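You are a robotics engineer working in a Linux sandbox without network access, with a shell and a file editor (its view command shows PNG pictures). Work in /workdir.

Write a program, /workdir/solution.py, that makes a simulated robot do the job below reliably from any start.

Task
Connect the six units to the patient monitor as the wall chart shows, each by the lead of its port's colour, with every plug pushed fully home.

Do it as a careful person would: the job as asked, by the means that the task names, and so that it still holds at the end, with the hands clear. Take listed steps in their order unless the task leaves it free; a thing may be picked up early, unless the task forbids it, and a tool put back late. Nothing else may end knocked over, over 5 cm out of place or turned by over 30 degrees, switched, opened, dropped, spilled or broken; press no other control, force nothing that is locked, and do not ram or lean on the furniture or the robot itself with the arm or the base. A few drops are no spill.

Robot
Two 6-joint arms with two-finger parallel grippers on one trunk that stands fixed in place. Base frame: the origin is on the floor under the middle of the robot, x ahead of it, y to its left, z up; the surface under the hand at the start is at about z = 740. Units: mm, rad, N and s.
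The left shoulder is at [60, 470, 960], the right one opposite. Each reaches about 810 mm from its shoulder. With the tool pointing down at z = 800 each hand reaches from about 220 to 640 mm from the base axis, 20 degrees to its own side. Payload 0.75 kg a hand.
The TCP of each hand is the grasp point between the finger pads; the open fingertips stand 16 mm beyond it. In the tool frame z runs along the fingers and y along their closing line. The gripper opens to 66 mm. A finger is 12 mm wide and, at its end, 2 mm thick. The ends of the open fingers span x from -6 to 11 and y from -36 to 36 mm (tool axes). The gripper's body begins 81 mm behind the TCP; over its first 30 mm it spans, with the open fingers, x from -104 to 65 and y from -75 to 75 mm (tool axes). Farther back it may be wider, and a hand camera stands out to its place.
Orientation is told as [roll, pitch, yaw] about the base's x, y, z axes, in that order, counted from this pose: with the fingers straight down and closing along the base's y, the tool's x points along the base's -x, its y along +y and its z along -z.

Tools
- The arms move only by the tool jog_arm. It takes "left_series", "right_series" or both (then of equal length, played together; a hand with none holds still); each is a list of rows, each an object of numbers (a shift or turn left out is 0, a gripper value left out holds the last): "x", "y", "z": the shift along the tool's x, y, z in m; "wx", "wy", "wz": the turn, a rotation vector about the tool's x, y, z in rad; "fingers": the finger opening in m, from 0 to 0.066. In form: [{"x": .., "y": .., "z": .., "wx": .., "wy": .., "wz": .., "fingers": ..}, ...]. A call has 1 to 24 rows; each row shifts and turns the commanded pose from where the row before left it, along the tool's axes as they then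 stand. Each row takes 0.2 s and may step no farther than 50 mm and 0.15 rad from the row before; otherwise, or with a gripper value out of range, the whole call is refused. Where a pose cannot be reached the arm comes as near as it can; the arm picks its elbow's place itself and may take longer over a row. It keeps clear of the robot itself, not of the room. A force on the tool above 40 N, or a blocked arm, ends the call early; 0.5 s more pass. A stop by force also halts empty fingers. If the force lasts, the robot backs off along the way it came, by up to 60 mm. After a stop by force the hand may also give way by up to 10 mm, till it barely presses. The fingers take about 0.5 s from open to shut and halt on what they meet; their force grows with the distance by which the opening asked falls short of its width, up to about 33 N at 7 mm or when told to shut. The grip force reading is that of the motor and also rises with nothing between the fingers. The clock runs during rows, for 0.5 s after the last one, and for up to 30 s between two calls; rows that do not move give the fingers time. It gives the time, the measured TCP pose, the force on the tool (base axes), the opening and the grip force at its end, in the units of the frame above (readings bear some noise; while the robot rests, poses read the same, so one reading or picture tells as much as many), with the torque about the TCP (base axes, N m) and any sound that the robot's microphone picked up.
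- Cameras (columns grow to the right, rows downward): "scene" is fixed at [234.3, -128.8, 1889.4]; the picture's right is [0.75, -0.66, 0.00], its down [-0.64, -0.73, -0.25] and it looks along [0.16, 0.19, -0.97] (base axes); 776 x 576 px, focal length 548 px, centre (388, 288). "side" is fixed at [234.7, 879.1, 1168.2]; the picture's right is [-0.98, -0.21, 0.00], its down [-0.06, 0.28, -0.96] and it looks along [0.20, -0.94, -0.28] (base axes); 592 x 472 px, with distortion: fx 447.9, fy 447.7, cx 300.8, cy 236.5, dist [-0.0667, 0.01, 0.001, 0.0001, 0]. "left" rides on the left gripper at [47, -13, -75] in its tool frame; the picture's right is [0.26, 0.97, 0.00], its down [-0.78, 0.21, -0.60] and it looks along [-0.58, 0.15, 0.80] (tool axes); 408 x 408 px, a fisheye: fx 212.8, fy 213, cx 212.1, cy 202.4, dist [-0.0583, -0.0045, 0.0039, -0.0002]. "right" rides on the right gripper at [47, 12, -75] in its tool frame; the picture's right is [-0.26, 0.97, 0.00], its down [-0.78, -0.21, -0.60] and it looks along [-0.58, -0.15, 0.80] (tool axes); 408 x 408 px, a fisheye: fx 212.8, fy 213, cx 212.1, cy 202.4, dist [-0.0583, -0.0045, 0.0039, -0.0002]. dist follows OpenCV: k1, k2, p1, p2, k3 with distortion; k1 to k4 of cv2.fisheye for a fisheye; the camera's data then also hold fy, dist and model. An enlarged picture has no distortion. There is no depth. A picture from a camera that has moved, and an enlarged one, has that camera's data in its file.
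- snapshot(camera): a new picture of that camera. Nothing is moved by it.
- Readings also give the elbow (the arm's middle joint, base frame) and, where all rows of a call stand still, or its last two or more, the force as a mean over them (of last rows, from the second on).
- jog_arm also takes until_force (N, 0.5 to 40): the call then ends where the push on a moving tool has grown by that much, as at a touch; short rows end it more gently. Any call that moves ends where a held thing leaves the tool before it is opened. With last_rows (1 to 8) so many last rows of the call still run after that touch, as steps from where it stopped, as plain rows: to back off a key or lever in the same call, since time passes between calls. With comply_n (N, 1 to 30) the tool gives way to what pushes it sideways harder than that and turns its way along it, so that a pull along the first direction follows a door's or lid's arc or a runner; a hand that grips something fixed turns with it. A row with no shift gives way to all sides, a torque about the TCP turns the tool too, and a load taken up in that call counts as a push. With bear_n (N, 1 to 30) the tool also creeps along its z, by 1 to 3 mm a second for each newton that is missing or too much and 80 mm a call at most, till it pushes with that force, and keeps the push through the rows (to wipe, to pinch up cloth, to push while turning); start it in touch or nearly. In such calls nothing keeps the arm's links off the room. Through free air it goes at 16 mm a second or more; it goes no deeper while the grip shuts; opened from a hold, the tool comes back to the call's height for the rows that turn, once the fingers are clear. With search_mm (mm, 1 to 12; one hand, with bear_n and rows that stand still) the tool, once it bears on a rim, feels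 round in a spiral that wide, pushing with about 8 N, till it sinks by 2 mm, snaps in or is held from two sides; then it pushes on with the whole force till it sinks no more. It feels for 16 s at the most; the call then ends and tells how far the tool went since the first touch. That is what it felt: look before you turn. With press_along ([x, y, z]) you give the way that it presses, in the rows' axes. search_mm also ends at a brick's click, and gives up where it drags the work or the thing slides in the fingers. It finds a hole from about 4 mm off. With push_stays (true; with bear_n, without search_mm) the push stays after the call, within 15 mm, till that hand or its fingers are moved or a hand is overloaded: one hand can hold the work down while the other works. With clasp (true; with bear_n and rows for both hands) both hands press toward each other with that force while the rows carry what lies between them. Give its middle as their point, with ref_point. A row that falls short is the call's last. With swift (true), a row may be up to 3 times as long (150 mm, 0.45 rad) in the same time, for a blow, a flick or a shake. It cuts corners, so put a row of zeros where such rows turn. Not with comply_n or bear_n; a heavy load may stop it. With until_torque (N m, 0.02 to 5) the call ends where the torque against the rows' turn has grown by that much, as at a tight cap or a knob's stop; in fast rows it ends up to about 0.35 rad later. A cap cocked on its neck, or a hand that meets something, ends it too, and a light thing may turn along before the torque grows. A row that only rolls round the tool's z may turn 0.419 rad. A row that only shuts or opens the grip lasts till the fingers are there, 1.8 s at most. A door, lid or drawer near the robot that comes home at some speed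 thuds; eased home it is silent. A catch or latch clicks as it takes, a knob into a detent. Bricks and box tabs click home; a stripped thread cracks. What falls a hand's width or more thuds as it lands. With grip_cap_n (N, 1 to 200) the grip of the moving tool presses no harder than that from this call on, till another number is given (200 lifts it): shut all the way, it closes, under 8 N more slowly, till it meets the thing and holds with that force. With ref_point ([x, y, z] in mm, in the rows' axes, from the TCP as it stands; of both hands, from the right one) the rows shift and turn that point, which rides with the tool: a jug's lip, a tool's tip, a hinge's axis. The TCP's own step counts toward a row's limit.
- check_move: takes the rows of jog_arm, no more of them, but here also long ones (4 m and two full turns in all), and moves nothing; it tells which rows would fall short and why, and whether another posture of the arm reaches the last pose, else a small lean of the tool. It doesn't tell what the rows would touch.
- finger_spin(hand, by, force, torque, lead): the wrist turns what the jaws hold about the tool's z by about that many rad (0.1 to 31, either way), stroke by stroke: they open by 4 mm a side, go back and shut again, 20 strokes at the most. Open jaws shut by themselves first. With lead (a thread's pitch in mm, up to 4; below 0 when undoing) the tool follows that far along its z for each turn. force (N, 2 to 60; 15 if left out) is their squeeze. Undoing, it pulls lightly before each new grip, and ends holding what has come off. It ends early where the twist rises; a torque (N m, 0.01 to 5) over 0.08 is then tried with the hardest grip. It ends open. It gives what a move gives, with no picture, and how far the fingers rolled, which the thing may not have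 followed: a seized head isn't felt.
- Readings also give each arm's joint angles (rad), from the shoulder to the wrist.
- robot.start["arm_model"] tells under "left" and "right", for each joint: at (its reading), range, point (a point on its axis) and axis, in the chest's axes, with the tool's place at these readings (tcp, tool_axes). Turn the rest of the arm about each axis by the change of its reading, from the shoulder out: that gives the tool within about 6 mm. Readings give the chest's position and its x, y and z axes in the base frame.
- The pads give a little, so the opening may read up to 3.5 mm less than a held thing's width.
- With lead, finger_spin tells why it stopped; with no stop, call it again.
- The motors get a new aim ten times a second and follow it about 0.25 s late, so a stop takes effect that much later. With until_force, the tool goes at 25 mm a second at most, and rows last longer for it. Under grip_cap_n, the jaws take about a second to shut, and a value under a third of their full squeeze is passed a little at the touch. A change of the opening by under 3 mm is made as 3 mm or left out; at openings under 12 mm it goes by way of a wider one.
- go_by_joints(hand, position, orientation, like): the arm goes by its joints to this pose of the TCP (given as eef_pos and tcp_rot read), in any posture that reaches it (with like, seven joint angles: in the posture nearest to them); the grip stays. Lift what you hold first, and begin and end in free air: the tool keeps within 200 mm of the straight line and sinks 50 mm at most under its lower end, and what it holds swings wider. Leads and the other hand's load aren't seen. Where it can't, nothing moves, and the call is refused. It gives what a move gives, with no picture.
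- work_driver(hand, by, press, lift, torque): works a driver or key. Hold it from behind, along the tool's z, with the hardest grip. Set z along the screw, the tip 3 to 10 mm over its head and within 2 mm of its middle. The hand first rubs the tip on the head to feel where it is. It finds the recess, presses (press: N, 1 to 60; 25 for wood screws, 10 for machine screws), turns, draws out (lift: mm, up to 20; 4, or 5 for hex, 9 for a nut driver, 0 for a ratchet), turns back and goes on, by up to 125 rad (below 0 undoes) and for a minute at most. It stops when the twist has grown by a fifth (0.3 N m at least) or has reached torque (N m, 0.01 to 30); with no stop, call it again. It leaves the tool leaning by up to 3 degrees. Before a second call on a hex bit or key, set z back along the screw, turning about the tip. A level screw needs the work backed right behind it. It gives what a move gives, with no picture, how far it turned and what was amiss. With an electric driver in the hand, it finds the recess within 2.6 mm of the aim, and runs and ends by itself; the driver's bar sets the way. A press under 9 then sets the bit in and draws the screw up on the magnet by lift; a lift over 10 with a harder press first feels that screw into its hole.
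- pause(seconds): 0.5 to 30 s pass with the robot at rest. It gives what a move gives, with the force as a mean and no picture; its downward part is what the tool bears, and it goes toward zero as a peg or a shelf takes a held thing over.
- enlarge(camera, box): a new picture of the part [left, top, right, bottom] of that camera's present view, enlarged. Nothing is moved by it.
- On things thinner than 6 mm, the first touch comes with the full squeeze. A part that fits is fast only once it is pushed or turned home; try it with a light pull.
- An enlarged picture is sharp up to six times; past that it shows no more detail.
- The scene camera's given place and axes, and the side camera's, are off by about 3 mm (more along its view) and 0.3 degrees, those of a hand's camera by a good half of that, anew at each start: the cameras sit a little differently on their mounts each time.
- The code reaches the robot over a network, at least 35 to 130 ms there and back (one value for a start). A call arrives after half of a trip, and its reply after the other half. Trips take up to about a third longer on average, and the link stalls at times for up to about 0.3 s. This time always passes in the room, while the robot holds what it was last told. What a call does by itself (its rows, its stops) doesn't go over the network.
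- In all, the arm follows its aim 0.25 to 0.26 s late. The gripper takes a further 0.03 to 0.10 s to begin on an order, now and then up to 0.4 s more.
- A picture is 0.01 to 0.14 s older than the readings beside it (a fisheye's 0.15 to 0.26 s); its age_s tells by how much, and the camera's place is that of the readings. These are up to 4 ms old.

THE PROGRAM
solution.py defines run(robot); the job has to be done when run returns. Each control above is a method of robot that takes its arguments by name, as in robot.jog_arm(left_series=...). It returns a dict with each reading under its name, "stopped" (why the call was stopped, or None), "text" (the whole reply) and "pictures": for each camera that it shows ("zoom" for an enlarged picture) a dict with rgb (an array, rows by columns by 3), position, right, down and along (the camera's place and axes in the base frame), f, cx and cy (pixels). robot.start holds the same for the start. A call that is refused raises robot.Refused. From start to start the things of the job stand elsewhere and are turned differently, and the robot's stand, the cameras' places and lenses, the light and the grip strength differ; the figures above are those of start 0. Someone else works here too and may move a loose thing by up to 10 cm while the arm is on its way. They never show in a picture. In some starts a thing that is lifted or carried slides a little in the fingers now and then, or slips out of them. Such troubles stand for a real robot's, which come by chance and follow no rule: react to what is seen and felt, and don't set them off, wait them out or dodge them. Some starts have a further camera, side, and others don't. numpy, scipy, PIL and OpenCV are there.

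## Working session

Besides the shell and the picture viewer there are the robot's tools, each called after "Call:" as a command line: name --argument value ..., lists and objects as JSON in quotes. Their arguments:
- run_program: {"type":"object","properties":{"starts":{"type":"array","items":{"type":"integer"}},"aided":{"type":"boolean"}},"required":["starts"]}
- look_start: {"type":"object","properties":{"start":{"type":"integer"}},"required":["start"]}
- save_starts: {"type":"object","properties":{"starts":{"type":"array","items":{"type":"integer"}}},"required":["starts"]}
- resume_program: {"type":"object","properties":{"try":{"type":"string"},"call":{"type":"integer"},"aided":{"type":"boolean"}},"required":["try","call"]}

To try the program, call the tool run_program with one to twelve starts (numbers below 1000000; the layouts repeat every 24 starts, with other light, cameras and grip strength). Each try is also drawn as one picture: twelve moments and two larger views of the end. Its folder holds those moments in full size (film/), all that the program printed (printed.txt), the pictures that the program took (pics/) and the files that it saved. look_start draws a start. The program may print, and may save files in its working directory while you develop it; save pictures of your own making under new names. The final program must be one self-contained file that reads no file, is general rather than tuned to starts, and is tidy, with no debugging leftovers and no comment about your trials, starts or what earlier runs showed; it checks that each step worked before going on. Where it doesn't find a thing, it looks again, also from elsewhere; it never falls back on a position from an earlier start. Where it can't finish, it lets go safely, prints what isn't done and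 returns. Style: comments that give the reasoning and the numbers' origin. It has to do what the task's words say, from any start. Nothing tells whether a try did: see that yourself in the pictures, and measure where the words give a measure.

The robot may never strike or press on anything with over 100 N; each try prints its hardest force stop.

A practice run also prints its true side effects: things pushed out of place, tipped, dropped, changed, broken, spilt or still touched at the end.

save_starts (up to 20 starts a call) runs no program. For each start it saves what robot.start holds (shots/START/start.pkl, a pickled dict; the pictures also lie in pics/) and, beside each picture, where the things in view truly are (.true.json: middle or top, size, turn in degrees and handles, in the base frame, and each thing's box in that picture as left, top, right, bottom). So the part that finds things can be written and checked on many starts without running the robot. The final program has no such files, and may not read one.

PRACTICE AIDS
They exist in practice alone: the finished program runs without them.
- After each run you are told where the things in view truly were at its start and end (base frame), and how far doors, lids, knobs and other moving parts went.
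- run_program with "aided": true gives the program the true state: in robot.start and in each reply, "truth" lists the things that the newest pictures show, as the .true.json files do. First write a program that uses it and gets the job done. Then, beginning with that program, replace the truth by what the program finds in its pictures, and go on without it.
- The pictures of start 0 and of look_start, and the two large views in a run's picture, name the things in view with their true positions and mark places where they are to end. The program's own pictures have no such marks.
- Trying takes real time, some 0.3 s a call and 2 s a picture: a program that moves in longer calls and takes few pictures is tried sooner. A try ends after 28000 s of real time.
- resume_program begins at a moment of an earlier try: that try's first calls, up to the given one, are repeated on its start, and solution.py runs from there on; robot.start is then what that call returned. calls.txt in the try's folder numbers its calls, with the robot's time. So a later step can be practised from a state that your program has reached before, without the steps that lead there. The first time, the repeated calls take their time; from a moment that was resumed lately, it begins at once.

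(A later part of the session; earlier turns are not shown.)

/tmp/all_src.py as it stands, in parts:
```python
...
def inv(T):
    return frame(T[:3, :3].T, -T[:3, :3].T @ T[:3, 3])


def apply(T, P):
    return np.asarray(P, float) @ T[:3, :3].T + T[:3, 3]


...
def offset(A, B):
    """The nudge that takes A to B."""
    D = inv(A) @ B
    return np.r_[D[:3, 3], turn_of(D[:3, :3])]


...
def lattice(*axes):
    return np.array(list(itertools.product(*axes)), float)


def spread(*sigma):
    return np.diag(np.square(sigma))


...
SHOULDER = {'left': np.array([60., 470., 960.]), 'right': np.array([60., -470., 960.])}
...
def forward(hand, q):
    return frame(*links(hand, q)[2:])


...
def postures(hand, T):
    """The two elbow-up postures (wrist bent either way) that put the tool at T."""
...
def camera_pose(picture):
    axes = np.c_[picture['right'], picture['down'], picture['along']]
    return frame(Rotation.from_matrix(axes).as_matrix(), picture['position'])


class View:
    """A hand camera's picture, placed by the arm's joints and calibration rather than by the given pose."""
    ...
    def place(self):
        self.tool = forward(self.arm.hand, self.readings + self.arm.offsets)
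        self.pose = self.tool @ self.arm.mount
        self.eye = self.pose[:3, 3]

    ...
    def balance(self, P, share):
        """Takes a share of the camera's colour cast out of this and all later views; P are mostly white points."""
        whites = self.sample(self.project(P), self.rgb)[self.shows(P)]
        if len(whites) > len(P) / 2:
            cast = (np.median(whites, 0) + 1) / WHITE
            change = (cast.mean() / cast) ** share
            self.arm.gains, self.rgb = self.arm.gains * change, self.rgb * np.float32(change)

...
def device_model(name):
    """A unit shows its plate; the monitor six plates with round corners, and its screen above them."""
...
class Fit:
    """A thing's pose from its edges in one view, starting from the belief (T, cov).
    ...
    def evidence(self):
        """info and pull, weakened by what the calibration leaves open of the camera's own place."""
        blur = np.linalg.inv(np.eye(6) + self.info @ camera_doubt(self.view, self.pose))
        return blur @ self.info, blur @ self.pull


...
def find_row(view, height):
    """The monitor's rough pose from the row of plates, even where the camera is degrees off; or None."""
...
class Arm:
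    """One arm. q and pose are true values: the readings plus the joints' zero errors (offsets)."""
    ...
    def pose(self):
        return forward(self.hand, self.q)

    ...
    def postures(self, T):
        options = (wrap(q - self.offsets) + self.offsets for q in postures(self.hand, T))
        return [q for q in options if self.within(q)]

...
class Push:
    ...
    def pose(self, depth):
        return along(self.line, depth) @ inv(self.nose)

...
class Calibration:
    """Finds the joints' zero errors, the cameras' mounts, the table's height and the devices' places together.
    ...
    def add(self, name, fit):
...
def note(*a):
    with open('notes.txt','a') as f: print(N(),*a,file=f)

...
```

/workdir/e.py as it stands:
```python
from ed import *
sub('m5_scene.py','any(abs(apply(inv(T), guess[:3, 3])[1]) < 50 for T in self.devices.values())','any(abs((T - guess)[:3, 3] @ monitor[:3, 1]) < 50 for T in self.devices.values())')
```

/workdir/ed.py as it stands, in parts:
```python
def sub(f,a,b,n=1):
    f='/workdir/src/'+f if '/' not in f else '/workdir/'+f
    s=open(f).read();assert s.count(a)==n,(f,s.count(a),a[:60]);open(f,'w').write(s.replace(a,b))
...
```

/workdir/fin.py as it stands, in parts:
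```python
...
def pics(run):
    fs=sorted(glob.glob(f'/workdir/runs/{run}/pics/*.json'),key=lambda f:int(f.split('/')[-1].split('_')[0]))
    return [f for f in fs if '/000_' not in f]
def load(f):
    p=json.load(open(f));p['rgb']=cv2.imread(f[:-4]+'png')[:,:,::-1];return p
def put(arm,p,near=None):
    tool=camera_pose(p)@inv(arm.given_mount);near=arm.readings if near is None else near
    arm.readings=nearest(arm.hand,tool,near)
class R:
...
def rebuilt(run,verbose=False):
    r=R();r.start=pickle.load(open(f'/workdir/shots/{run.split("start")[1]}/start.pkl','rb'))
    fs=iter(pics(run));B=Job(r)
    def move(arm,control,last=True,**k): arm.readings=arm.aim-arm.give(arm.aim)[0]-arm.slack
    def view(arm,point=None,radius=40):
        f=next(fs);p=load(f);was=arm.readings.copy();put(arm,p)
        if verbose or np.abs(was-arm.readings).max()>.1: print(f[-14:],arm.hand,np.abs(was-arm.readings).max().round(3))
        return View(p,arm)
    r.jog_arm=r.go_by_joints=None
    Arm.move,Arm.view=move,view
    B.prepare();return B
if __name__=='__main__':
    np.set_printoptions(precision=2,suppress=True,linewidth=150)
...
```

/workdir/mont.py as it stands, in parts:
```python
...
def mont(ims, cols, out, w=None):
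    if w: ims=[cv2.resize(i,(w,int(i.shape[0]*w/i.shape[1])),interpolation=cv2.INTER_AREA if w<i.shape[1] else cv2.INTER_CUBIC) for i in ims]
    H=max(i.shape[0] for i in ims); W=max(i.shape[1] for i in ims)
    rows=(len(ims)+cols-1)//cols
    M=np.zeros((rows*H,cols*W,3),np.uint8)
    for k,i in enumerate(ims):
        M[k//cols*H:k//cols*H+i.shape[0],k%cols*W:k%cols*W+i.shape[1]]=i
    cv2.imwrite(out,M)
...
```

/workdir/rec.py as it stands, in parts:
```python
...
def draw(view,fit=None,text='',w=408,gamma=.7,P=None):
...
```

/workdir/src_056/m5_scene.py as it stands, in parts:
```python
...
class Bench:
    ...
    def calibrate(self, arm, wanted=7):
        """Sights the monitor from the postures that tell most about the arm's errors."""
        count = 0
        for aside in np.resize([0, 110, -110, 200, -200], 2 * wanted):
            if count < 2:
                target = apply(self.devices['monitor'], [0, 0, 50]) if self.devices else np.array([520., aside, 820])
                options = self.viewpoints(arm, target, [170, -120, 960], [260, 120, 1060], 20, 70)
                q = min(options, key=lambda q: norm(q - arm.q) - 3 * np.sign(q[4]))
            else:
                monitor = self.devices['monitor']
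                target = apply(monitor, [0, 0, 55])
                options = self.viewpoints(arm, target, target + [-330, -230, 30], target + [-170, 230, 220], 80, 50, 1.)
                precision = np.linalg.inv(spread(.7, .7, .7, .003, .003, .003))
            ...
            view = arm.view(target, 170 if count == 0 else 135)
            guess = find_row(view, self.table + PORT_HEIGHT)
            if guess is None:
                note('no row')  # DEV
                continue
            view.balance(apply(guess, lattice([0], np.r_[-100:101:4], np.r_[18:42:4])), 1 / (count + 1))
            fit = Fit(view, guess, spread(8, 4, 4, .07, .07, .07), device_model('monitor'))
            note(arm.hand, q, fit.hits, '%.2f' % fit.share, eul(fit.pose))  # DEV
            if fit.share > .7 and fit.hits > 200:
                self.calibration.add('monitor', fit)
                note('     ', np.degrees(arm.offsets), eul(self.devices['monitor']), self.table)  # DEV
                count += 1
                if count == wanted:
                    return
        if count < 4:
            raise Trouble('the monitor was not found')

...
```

View /workdir/v/a.png

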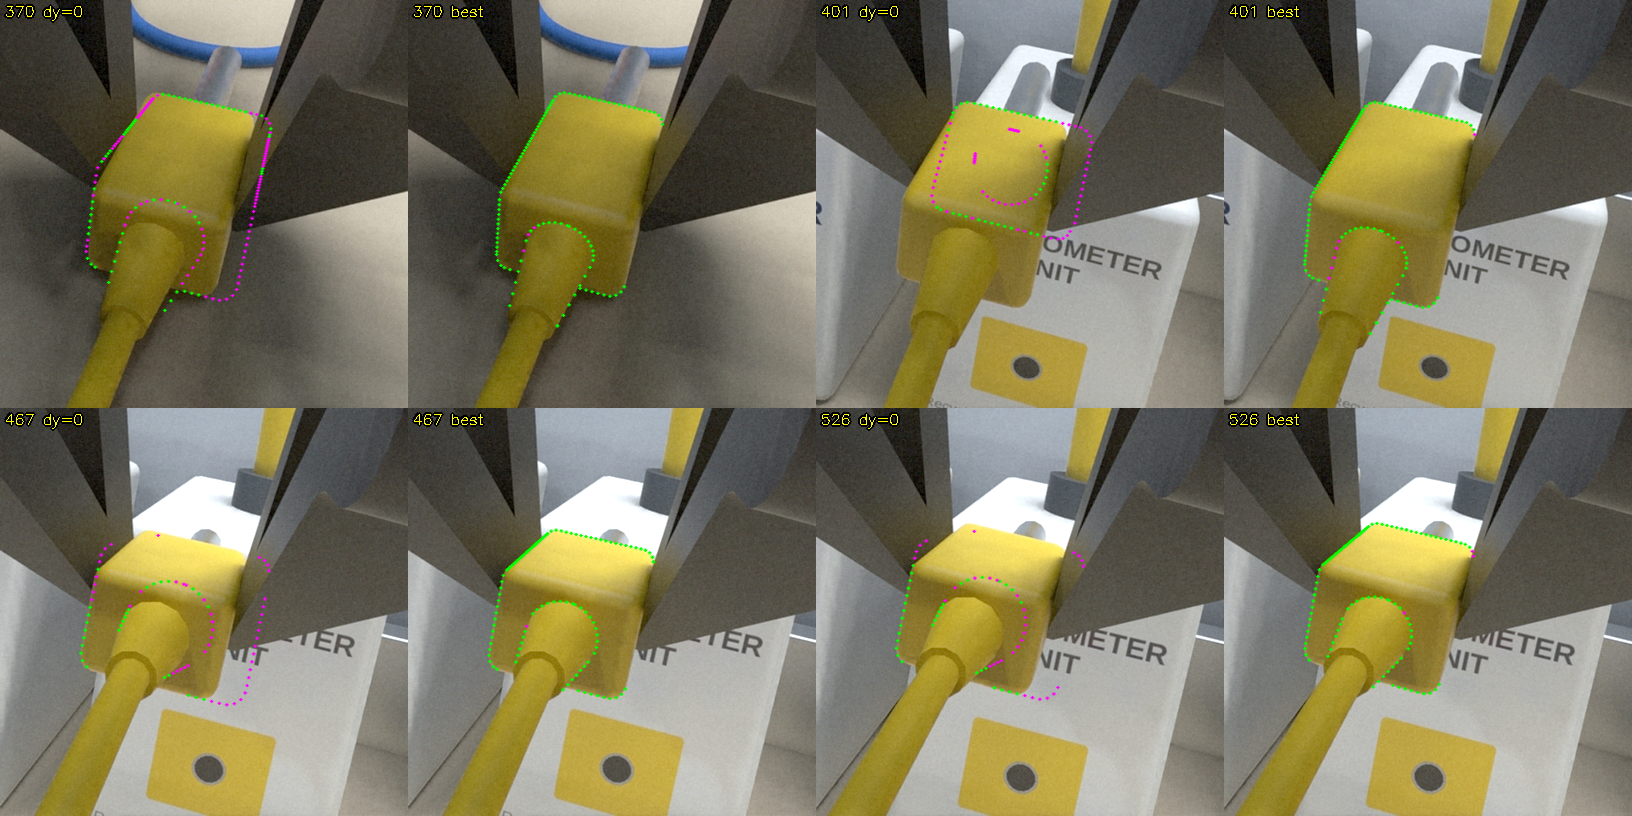

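```bash
cd /workdir && cat > z3.py <<'E'
from fin import *
import itertools
np.set_printoptions(precision=2,suppress=True,linewidth=170)
def sightings(run):
    r=R();r.start=pickle.load(open(f'/workdir/shots/{run.split("start")[1]}/start.pkl','rb'))
    fs=iter(pics(run));out=[]
    for hand in SHOULDER:
        arm=Arm(r,hand);got=[]
        while len(got)<7:
            f=next(fs);p=load(f);put(arm,p);view=View(p,arm)
            guess=find_row(view,780)
            if guess is None: continue
            view.balance(apply(guess, lattice([0], np.r_[-100:101:4], np.r_[18:42:4])), 1 / (len(got) + 1))
            fit = Fit(view, guess, spread(8, 4, 4, .07, .07, .07), device_model('monitor'))
            if fit.share>.7 and fit.hits>200:
                fit.name=f[-13:-5];fit.options=postures(hand,forward(hand,arm.readings));fit.rel=inv(view.pose)@fit.pose;got.append(fit)
        out.append((arm,got))
    return out
def solve(arm,fits,flips):
    arm.offsets,arm.mount=np.zeros(6),arm.given_mount;C=Calibration([arm])
    for fit,k in zip(fits,flips):
        fit.view.readings=fit.options[k];fit.view.place();fit.pose=fit.view.pose@fit.rel
    C.sightings=[('monitor',f.view,f.rel,*f.evidence()) for f in fits[:-1]]
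    C.add('monitor',fits[-1])
    chi=[]
    for key,view,seen,info,pull in C.sightings:
        view.place();miss=offset(seen,inv(view.pose)@C.devices[key]);chi.append(miss@info@miss)
    return np.array(chi),C
if __name__=='__main__':
  for run in sys.argv[1:]:
    keep=[]
    for arm,fits in sightings(run):
        flips=min(((0,0)+f for f in itertools.product((0,1),repeat=5)),key=lambda f:solve(arm,fits,f)[0].sum())
        chi,C=solve(arm,fits,flips);m=(arm.mount-arm.given_mount)[:3,3];w=chi.argmax()
        chi2,C=solve(arm,fits[:w]+fits[w+1:],flips[:w]+flips[w+1:])
        print(run[4:],arm.hand[0],chi.round(),m,'| without',fits[w].name,chi2.max().round(),(arm.mount-arm.given_mount)[:3,3],'share %.2f'%fits[w].share,fits[w].hits,flush=True)
        if chi.max()>40:
            solve(arm,fits,flips);fits[w].pose=fits[w].view.pose@fits[w].rel
            cv2.imwrite(f'v/o_{run}_{arm.hand}.png',draw(fits[w].view,fits[w],w=816))
E
export OMP_NUM_THREADS=1; (python3 z3.py 057_start32{4,5,6,7,8,9} > /tmp/o1 2>&1 &  python3 z3.py 057_start33{0,1,2,3,4,5} > /tmp/o2 2>&1; wait); cat /tmp/o1 /tmp/o2; ls v/o_*
```

```text
start324 l [ 1.  1.  2.  2. 39.  1.  3.] [-2.62  0.47 -1.05] | without 021_zoom 2.0 [-2.64  0.07 -1.13] share 0.88 415
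start324 r [ 2.  3. 14.  4.  2.  5.  1.] [-0.95  0.39 -2.21] | without 042_zoom 1.0 [-1.1   1.19 -2.09] share 1.00 439
start325 l [2. 4. 2. 3. 2. 2. 6.] [-0.75  1.23 -0.85] | without 032_zoom 3.0 [-0.69  0.84 -1.37] share 0.98 473
start325 r [1. 3. 7. 4. 6. 2. 3.] [-0.16  0.53  0.09] | without 043_zoom 5.0 [ 0.5   1.08 -1.28] share 0.97 471
start326 l [1. 1. 4. 3. 2. 0. 1.] [ 0.89 -1.42 -3.29] | without 011_zoom 2.0 [ 1.07 -1.37 -4.16] share 0.99 472
start326 r [3. 6. 3. 4. 3. 2. 3.] [ 0.82 -0.6  -1.21] | without 037_zoom 4.0 [ 1.03 -0.53 -0.88] share 1.00 473
start327 l [4. 3. 4. 2. 1. 3. 3.] [-2.63 -0.61 -2.02] | without 012_zoom 3.0 [-2.87 -0.87 -1.94] share 1.00 445
start327 r [ 4.  4.  5. 17.  2.  2. 10.] [-1.15  0.69  0.24] | without 044_zoom 5.0 [-2.    0.82 -0.75] share 1.00 500
start328 l [ 1.  4.  3. 18.  5.  3.  7.] [-3.49  0.79  0.81] | without 014_zoom 4.0 [-3.21  0.73  0.83] share 1.00 483
start328 r [1. 2. 9. 1. 6. 2. 3.] [-0.59  1.33 -0.45] | without 039_zoom 6.0 [-0.69  1.35 -0.7 ] share 0.97 466
start329 l [3. 1. 2. 2. 6. 1. 2.] [-2.14  0.09  0.65] | without 023_zoom 3.0 [-2.51  0.72  0.8 ] share 1.00 370
start329 r [1. 1. 2. 5. 3. 6. 3.] [-0.6  -1.31  0.85] | without 053_zoom 5.0 [-1.16 -1.59  0.18] share 1.00 449
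start330 l [3. 6. 3. 4. 1. 4. 4.] [-1.75  0.67 -0.3 ] | without 007_zoom 4.0 [-1.49  0.53 -0.09] share 1.00 447
start330 r [2. 4. 2. 2. 4. 4. 1.] [ 2.15 -2.18 -2.96] | without 032_zoom 4.0 [ 2.26 -2.14 -2.6 ] share 1.00 478
Traceback (most recent call last):
  File "/workdir/z3.py", line 32, in <module>
    for arm,fits in sightings(run):
                    ~~~~~~~~~^^^^^
  File "/workdir/z3.py", line 10, in sightings
    f=next(fs);p=load(f);put(arm,p);view=View(p,arm)
                                         ~~~~^^^^^^^
  File "/tmp/all_src.py", line 218, in __init__
    self.arm, self.readings, self.opening = arm, arm.readings.copy(), arm.opening
                                                 ^^^^^^^^^^^^^^^^^
AttributeError: 'NoneType' object has no attribute 'copy'ls: cannot access 'v/o_*': No such file or directory
```

```bash
cd /workdir && cat > z4.py <<'E'
from fin import *
np.set_printoptions(precision=2,suppress=True,linewidth=150)
fits=[];add=Calibration.add
def spy(self,name,fit):
    if name=='monitor' and fit.view.arm.hand=='left':
        print(fit.hits,'%.2f'%fit.share,offset(self.devices.get(name,fit.pose),fit.pose))
        if len(fits)==4:
            ims=[draw(fit.view,fit,'first',816)]
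            g=find_row(fit.view,self.table+40);print('guess',offset(self.devices[name],g))
            for k in range(2):
                f=Fit(fit.view,(fit if k==0 else f).pose,spread(8,4,4,.07,.07,.07),device_model('monitor'));print('  again',f.hits,'%.2f'%f.share,offset(self.devices[name],f.pose))
            f=Fit(fit.view,self.devices[name],spread(8,4,4,.07,.07,.07),device_model('monitor'));print('  from known',f.hits,'%.2f'%f.share,offset(self.devices[name],f.pose))
            ims.append(draw(fit.view,f,'from known',816));mont(ims,2,'v/a.png')
        fits.append(fit)
    add(self,name,fit)
Calibration.add=spy
rebuilt('057_start325')
E
OMP_NUM_THREADS=1 python3 z4.py; grep -n "def find_row" -A32 src/m2_vision.py
```

```text
459 0.96 [0. 0. 0. 0. 0. 0.]
487 1.00 [-0.47 -1.64  0.88 -0.   -0.    0.  ]
476 0.99 [ 0.86 -1.58 -2.05 -0.    0.01  0.  ]
491 0.99 [-0.7  -0.09 -0.8   0.    0.    0.  ]
362 0.75 [-5.39  8.09  6.27  0.02  0.01  0.02]
guess [-20.48  22.87  29.59   0.     0.     0.05]
  again 474 0.98 [ 0.34  0.74 -0.49  0.01  0.   -0.  ]
  again 474 0.98 [ 0.37  0.71 -0.52  0.01  0.   -0.  ]
  from known 474 0.98 [ 0.37  0.71 -0.52  0.01  0.   -0.  ]
470 0.98 [ 0.42  0.79 -4.06 -0.01 -0.   -0.01]
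455 0.98 [ 1.4  -2.93  0.42 -0.   -0.   -0.  ]
/062_zoom.json right 0.586
325:def find_row(view, height):
326-    """The monitor's rough pose from the row of plates, even where the camera is degrees off; or None."""
327-    spots = {}
328-    for colour in HUE:
329-        mask = (likeness(view.rgb, colour) > .5).astype(np.uint8)
330-        outlines = cv2.findContours(mask, cv2.RETR_EXTERNAL, cv2.CHAIN_APPROX_SIMPLE)[0]
331-        cv2.drawContours(mask, [o for o in outlines if cv2.contourArea(o) > .6 * cv2.contourArea(cv2.convexHull(o))],
332-                         -1, 1, -1)
333-        count, _, stats, centres = cv2.connectedComponentsWithStats(cv2.erode(mask, np.ones((4, 4))))
334-        if count > 1:
335-            spots[colour] = view.on_level(centres[1:][np.argsort(-stats[1:, 4])[:12]], height)
336-    best, pose = 3., None  # four plates in line are needed
337-    for a, b in itertools.combinations(spots, 2):
338-        for p, q in itertools.product(spots[a], spots[b]):
339-            step = (p - q) / (ROW[a] - ROW[b])
340-            scale = norm(step)
341-            if .6 < scale < 1.6 and step[1] > .6 * scale:
342-                centre = p - ROW[a] * step
343-                score = sum(max(0, 1 - (norm(spots[c] - centre - ROW[c] * step).min() / (10 * scale)) ** 2)
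344-                            for c in spots)
345-                if score > best:
346-                    best, pose = score, upright(view.eye + (centre - view.eye) / scale, np.arctan2(-step[0], step[1]))
347-    return pose
348-
349-
350-def find_plate(view, T, colour, xs, ys, other):
351-    """The place on a level grid in the frame T that looks most like a plate, bar the colour's other port; or None."""
352-    places = np.stack(np.meshgrid(xs, ys, [0]), -1).reshape(-1, 3)
353-    uv = view.project(apply(T, places))
354-    places = places[view.inside(uv, 10) & ~view.behind_fingers(uv, 0) & (norm(apply(inv(other) @ T, places)) > 50)]
355-    if not len(places):
356-        return None
357-    outline = rectangle(0, 0, *PLATE, 1.5, 3)
```

View /workdir/v/a.png

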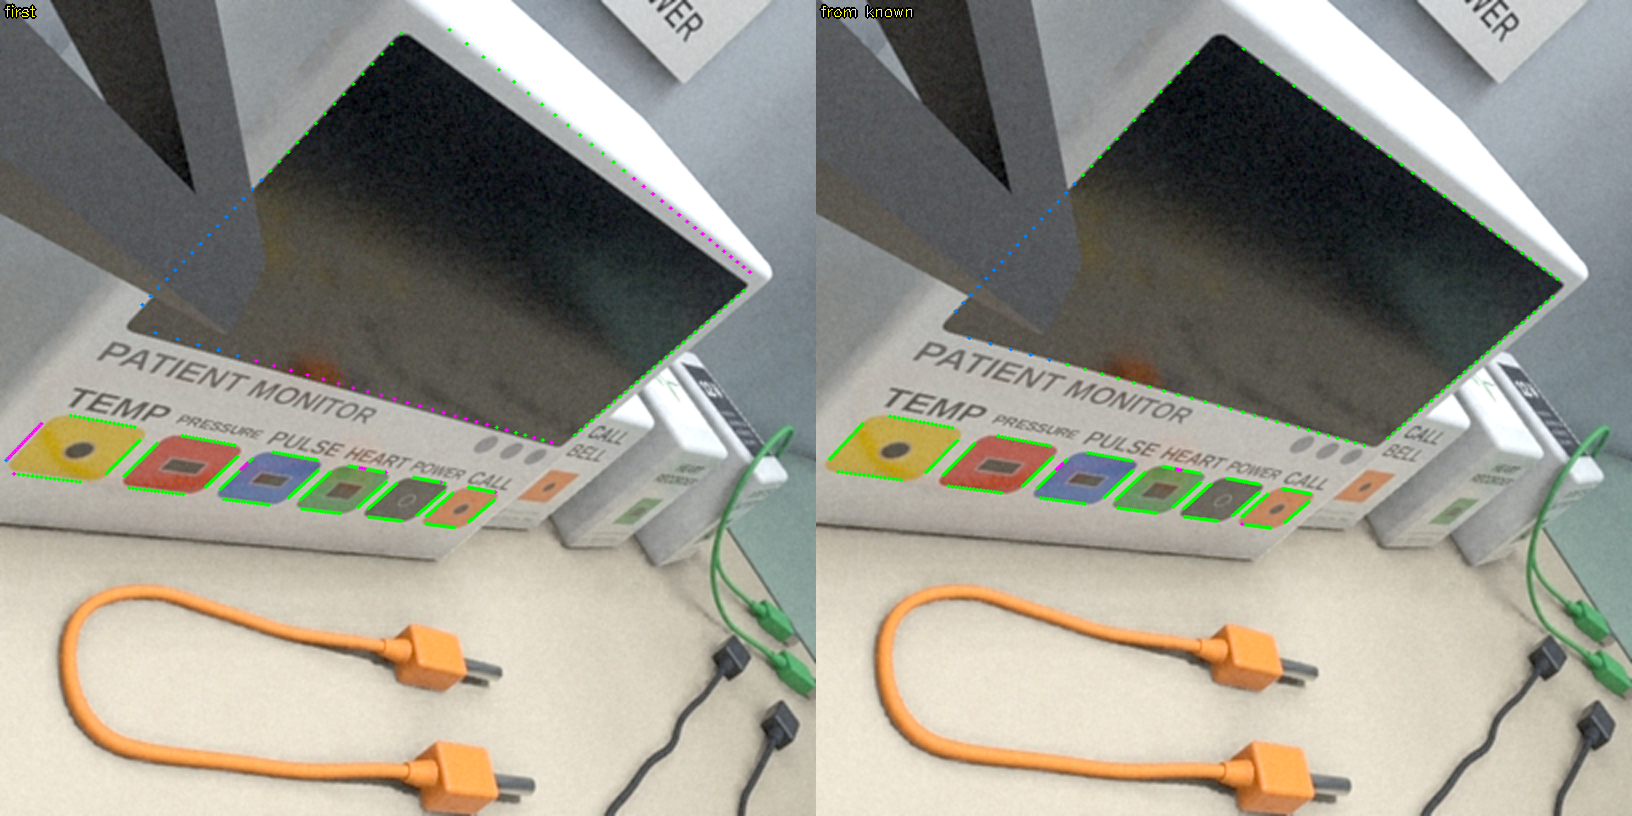

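```bash
cd /workdir && ls runs/*/notes.txt | wc -l; ls runs/*/notes.txt | tail -2; python3 - <<'E'
import glob,re,numpy as np,collections
S=[];per=collections.defaultdict(list);seen=set()
for f in sorted(glob.glob('runs/*/notes.txt')):
    for l in open(f):
        m=re.match(r'\d+ (left|right) \[.*?\] (\d+) (\d\.\d\d) ',l)
        if m: S.append(float(m[3]));per[f,m[1]].append(float(m[3]))
S=np.array(S);print(len(S),np.histogram(S,[0,.5,.6,.7,.75,.8,.85,.9,.95,1.01]))
for k,v in per.items():
    if min(v)<.87: print(k[0][5:-10],k[1],v)
E
```

```text
174
runs/050_start89/notes.txt
runs/050_start9/notes.txt
2275 (array([   0,    1,    4,    2,    3,    1,    5,   23, 2236]), array([0.  , 0.5 , 0.6 , 0.7 , 0.75, 0.8 , 0.85, 0.9 , 0.95, 1.01]))
027_start1 right [0.99, 1.0, 1.0, 0.86, 1.0, 1.0, 1.0]
027_start12 right [0.99, 1.0, 0.85, 0.97, 0.98, 1.0, 1.0]
027_start8 right [0.78, 0.95, 0.97, 0.93, 0.95, 0.98, 0.97]
032_start1 right [0.99, 1.0, 1.0, 1.0, 1.0, 0.69, 0.97, 1.0]
032_start8 right [0.86, 0.96, 0.97, 0.92, 0.95, 0.98, 0.97]
036_start1 right [0.99, 1.0, 1.0, 1.0, 1.0, 0.68, 0.97, 1.0]
036_start2 left [0.98, 1.0, 0.98, 0.93, 0.94, 0.75, 0.87]
036_start5 right [0.99, 0.97, 0.99, 0.99, 0.99, 0.82, 0.99]
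040_start71 left [0.99, 1.0, 1.0, 0.66, 0.71, 1.0, 1.0, 0.99]
042_start106 right [0.98, 0.99, 1.0, 1.0, 1.0, 0.97, 0.53, 1.0]
045_start2 left [1.0, 1.0, 1.0, 1.0, 1.0, 1.0, 0.73]
046_start158 left [1.0, 1.0, 0.99, 1.0, 1.0, 0.96, 0.68, 0.94]
047_start206 left [1.0, 1.0, 0.99, 1.0, 1.0, 0.98, 0.76]
```

```bash
cd /workdir && cat > endv.py <<'E'
"""endv.py BATCH first last: the last looks at the black unit and at the monitor's row"""
from fin import *
ims=[]
for s in range(int(sys.argv[2]),int(sys.argv[3])+1):
    run=f'{sys.argv[1]}_start{s}';ps=[]
    for f in pics(run)[-13:]:
        p=load(f);T=camera_pose(p);d=T[:3,:3]@[(204-p['cx'])/p['f'],(204-p['cy'])/p['f'],1]
        ps.append(((T[:3,3]+d*(780-T[2,3])/d[2])[1],f[-13:-10],p))
    ps.sort(key=lambda t:t[0]);mid=np.median([t[0] for t in ps])
    for y,n,p in (ps[0],min(ps,key=lambda t:abs(t[0]-mid+60))):
        im=(255*(p['rgb'][::-1,::-1,::-1]/255.)**.7).astype(np.uint8).copy();im=cv2.resize(im[54:354,54:354],(330,330),interpolation=cv2.INTER_CUBIC)
        cv2.putText(im,f'{s} #{n}',(4,16),0,.55,(0,0,0),3);cv2.putText(im,f'{s} #{n}',(4,16),0,.55,(0,255,255),1);ims.append(im)
mont(ims,6,'v/a.png')
E
OMP_NUM_THREADS=1 python3 endv.py 057 324 335
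```

```text
(no output)
```

View /workdir/v/a.png

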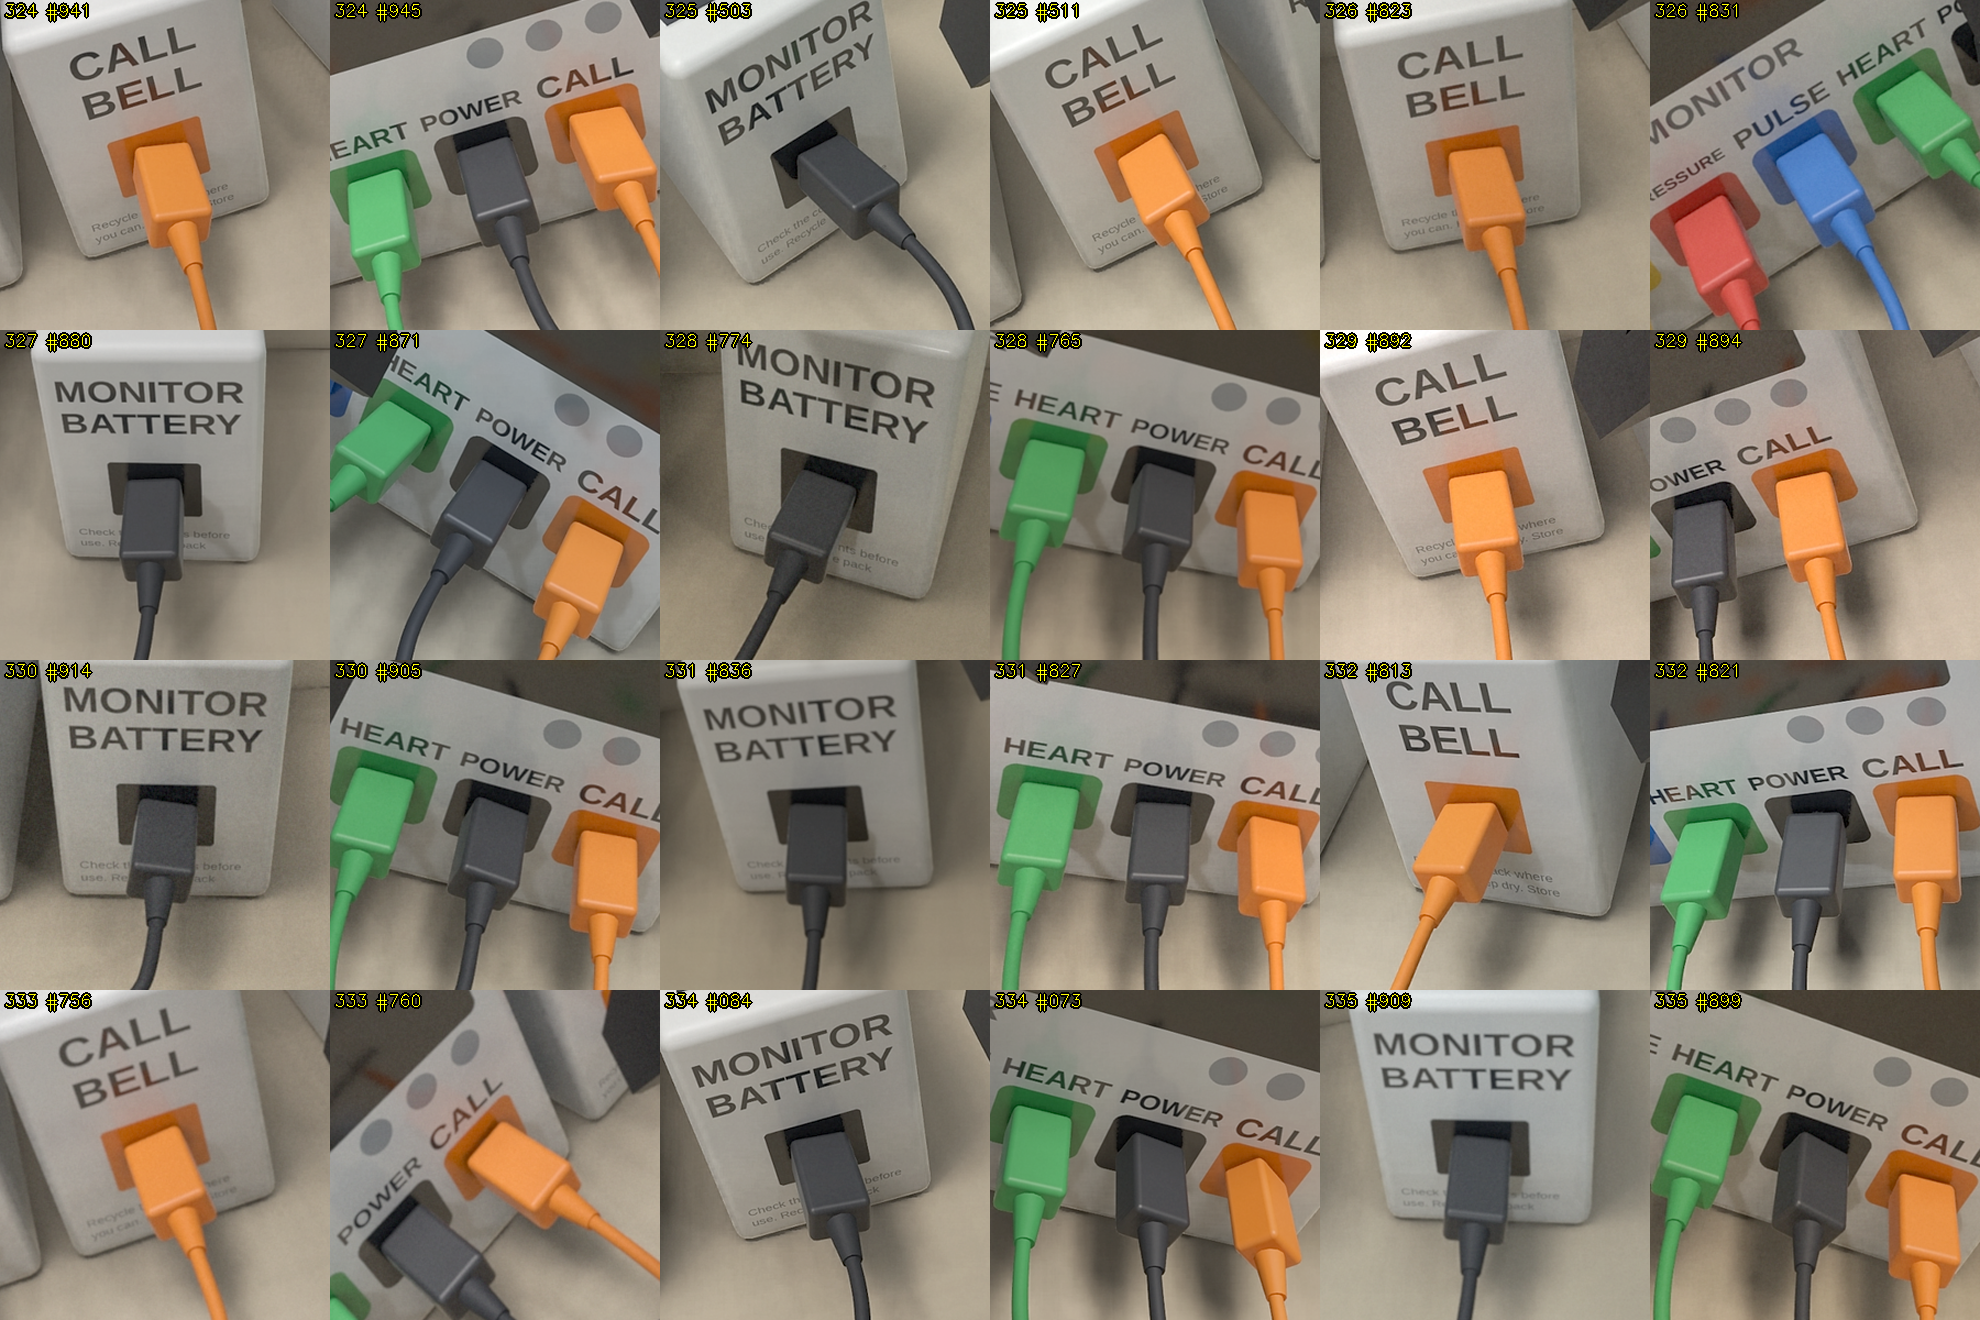

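```bash
cd /workdir && ls runs/057_start324/pics | sort -n | grep png | tail -18 | tr '\n' ' '; sed -i 's/for f in pics(run)\[-13:\]:/for f in [f for f in pics(run) if "zoom" in f][-14:]:/; s/for s in range(int(sys.argv\[2\]),int(sys.argv\[3\])+1):/for s in eval(sys.argv[2]):/' endv.py && OMP_NUM_THREADS=1 python3 endv.py 057 "[324,326,329,332,333]"
```

```text
914_zoom.png 915_zoom.png 935_zoom.png 937_zoom.png 939_zoom.png 941_zoom.png 943_zoom.png 945_zoom.png 947_zoom.png 949_zoom.png 951_zoom.png 953_zoom.png 967_zoom.png 969_zoom.png 972_zoom.png 974_zoom.png 976_zoom.png 978_zoom.png 
```

View /workdir/v/a.png

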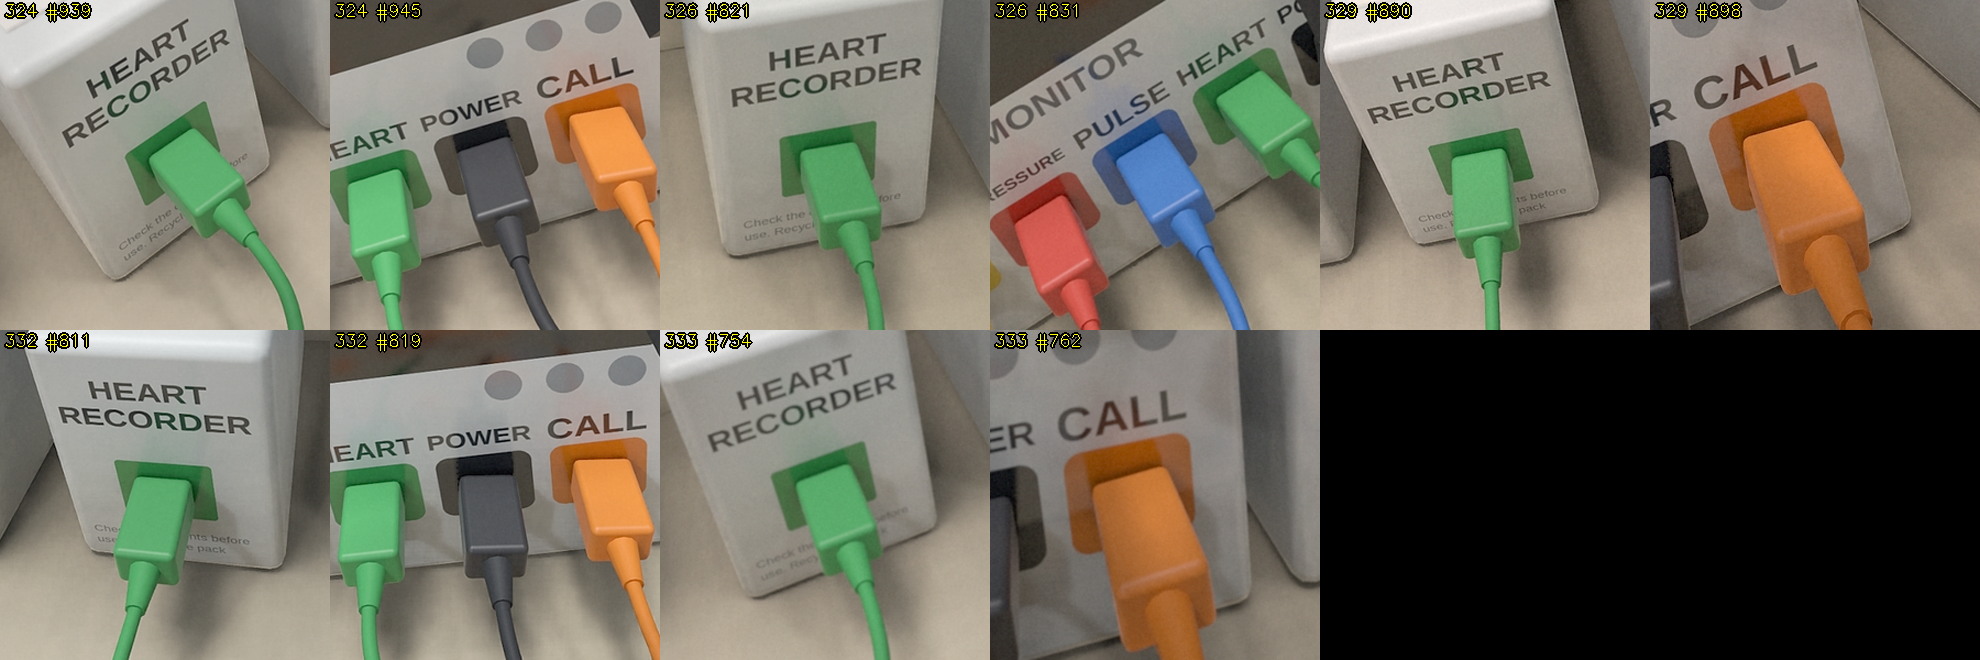

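```bash
cd /workdir && sed -i 's/\[-14:\]/[-17:]/' endv.py && OMP_NUM_THREADS=1 python3 endv.py 057 "[324,326,329,332,333]"; grep -h "seated\|gap=" runs/047_start2*/notes.txt | head -5; grep -n "note(" src/m7_job.py | sed -n 1,40p | cut -c1-170 | grep -i "check\|seat"
```

```text
303:            note('RESEAT')  # DEV
412:            note('HOME' if arm.snapped else 'STUCK' if entered else 'MISSED', colour, name, push.tip.round(1), 'roll %.0f' % np.degrees(roll_of(seat)))  # DEV
430:            note('CHECK', colour, name, fit.hits, '%.2f' % fit.share, eul(inv(seat) @ fit.pose).round(1), '%.2f' % body)  # DEV
```

View /workdir/v/a.png

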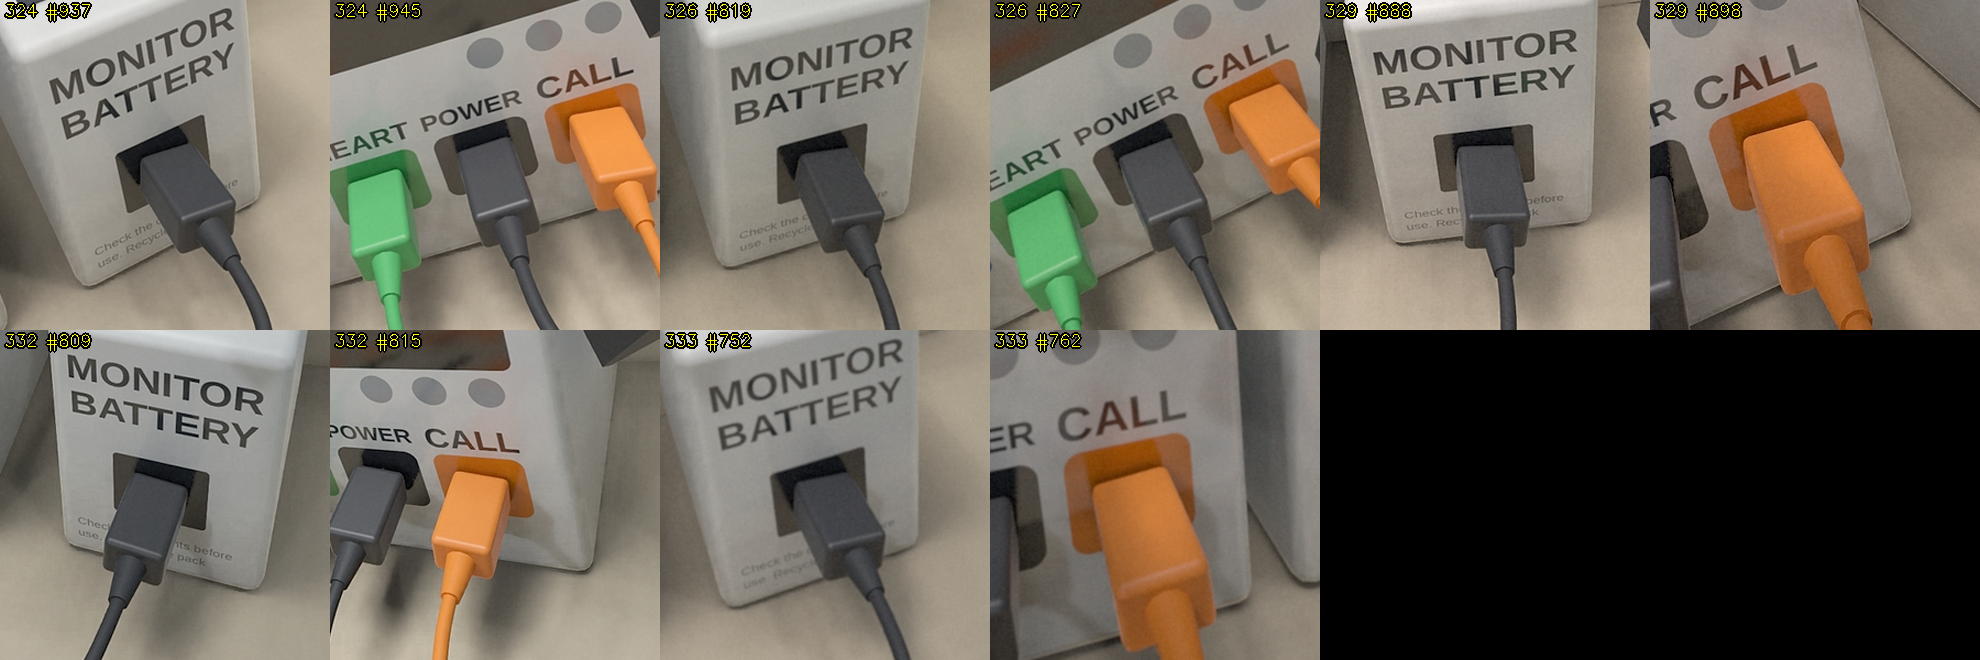

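```bash
cd /workdir
cat > e_.py <<'E'
from ed import *
sub('m5_scene.py','''        """Sights the monitor from the postures that tell most about the arm's errors."""
        count = 0
        for aside in np.resize([0, 110, -110, 200, -200], 2 * wanted):
''','''        """Sights the monitor from the postures that tell most about the arm's errors. One false sighting would put the
        camera millimetres off, so nearly all edges are asked for; fewer only if view after view falls short of that."""
        count = 0
        for views, aside in enumerate(np.resize([0, 110, -110, 200, -200], 2 * wanted)):
''')
sub('m5_scene.py','''            fit = Fit(view, guess, spread(8, 4, 4, .07, .07, .07), device_model('monitor'))
            note(arm.hand''','''            fit = fit_monitor(view, guess)
            note(arm.hand''')
sub('m5_scene.py','''            if fit.share > .7 and fit.hits > 200:
''','''            if fit.share > np.interp(views - count, (1, 5), (.9, .7)) and fit.hits > 200:
''')
sub('m2_vision.py','''def find_plate(view, T''','''def fit_monitor(view, guess):
    """From a rough guess, the top of the case may be taken for that of the screen; a second fit starts near enough."""
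    doubt, model = spread(8, 4, 4, .07, .07, .07), device_model('monitor')
    first = Fit(view, guess, doubt, model)
    return max(Fit(view, first.pose, doubt, model), first, key=lambda fit: fit.hits)


def find_plate(view, T''')
E
cat ed.py; python3 e_.py; diff -r src src_056 | head -50; OMP_NUM_THREADS=1 python3 fin.py 057_start325 | tail -4; grep -v "jog_arm$\|enlarge$\|joints$\|snapshot$" runs/057_start334/calls.txt | head
```

```text
def sub(f,a,b,n=1):
    f='/workdir/src/'+f if '/' not in f else '/workdir/'+f
    s=open(f).read();assert s.count(a)==n,(f,s.count(a),a[:60]);open(f,'w').write(s.replace(a,b))
def cut(f,a,b,new):
    f='/workdir/src/'+f if '/' not in f else '/workdir/'+f
    s=open(f).read();i=s.index(a);j=s.index(b,i) if b else len(s);open(f,'w').write(s[:i]+new+s[j:])
diff -r src/m2_vision.py src_056/m2_vision.py
350,356d349
< def fit_monitor(view, guess):
<     """From a rough guess, the top of the case may be taken for that of the screen; a second fit starts near enough."""
<     doubt, model = spread(8, 4, 4, .07, .07, .07), device_model('monitor')
<     first = Fit(view, guess, doubt, model)
<     return max(Fit(view, first.pose, doubt, model), first, key=lambda fit: fit.hits)
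< 
< 
diff -r src/m5_scene.py src_056/m5_scene.py
136,137c136
<         """Sights the monitor from the postures that tell most about the arm's errors. One false sighting would put the
<         camera millimetres off, so nearly all edges are asked for; fewer only if view after view falls short of that."""
---
>         """Sights the monitor from the postures that tell most about the arm's errors."""
139c138
<         for views, aside in enumerate(np.resize([0, 110, -110, 200, -200], 2 * wanted)):
---
>         for aside in np.resize([0, 110, -110, 200, -200], 2 * wanted):
158c157
<             fit = fit_monitor(view, guess)
---
>             fit = Fit(view, guess, spread(8, 4, 4, .07, .07, .07), device_model('monitor'))
160c159
<             if fit.share > np.interp(views - count, (1, 5), (.9, .7)) and fit.hits > 200:
---
>             if fit.share > .7 and fit.hits > 200:
Trouble: no free way for the left arm
Trouble: no free way for the left arm
057_start325 left [-0.   -0.21 -0.02 -3.71 -0.89  0.63] mount shift(tool) [-0.76  1.25 -0.85] rot [ 0.03 -0.13 -0.1 ] sd [0.5  0.47 0.49]
057_start325 right [0. 0. 0. 0. 0. 0.] mount shift(tool) [0. 0. 0.] rot [0. 0. 0.] sd [2.5 2.5 2.5]
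```

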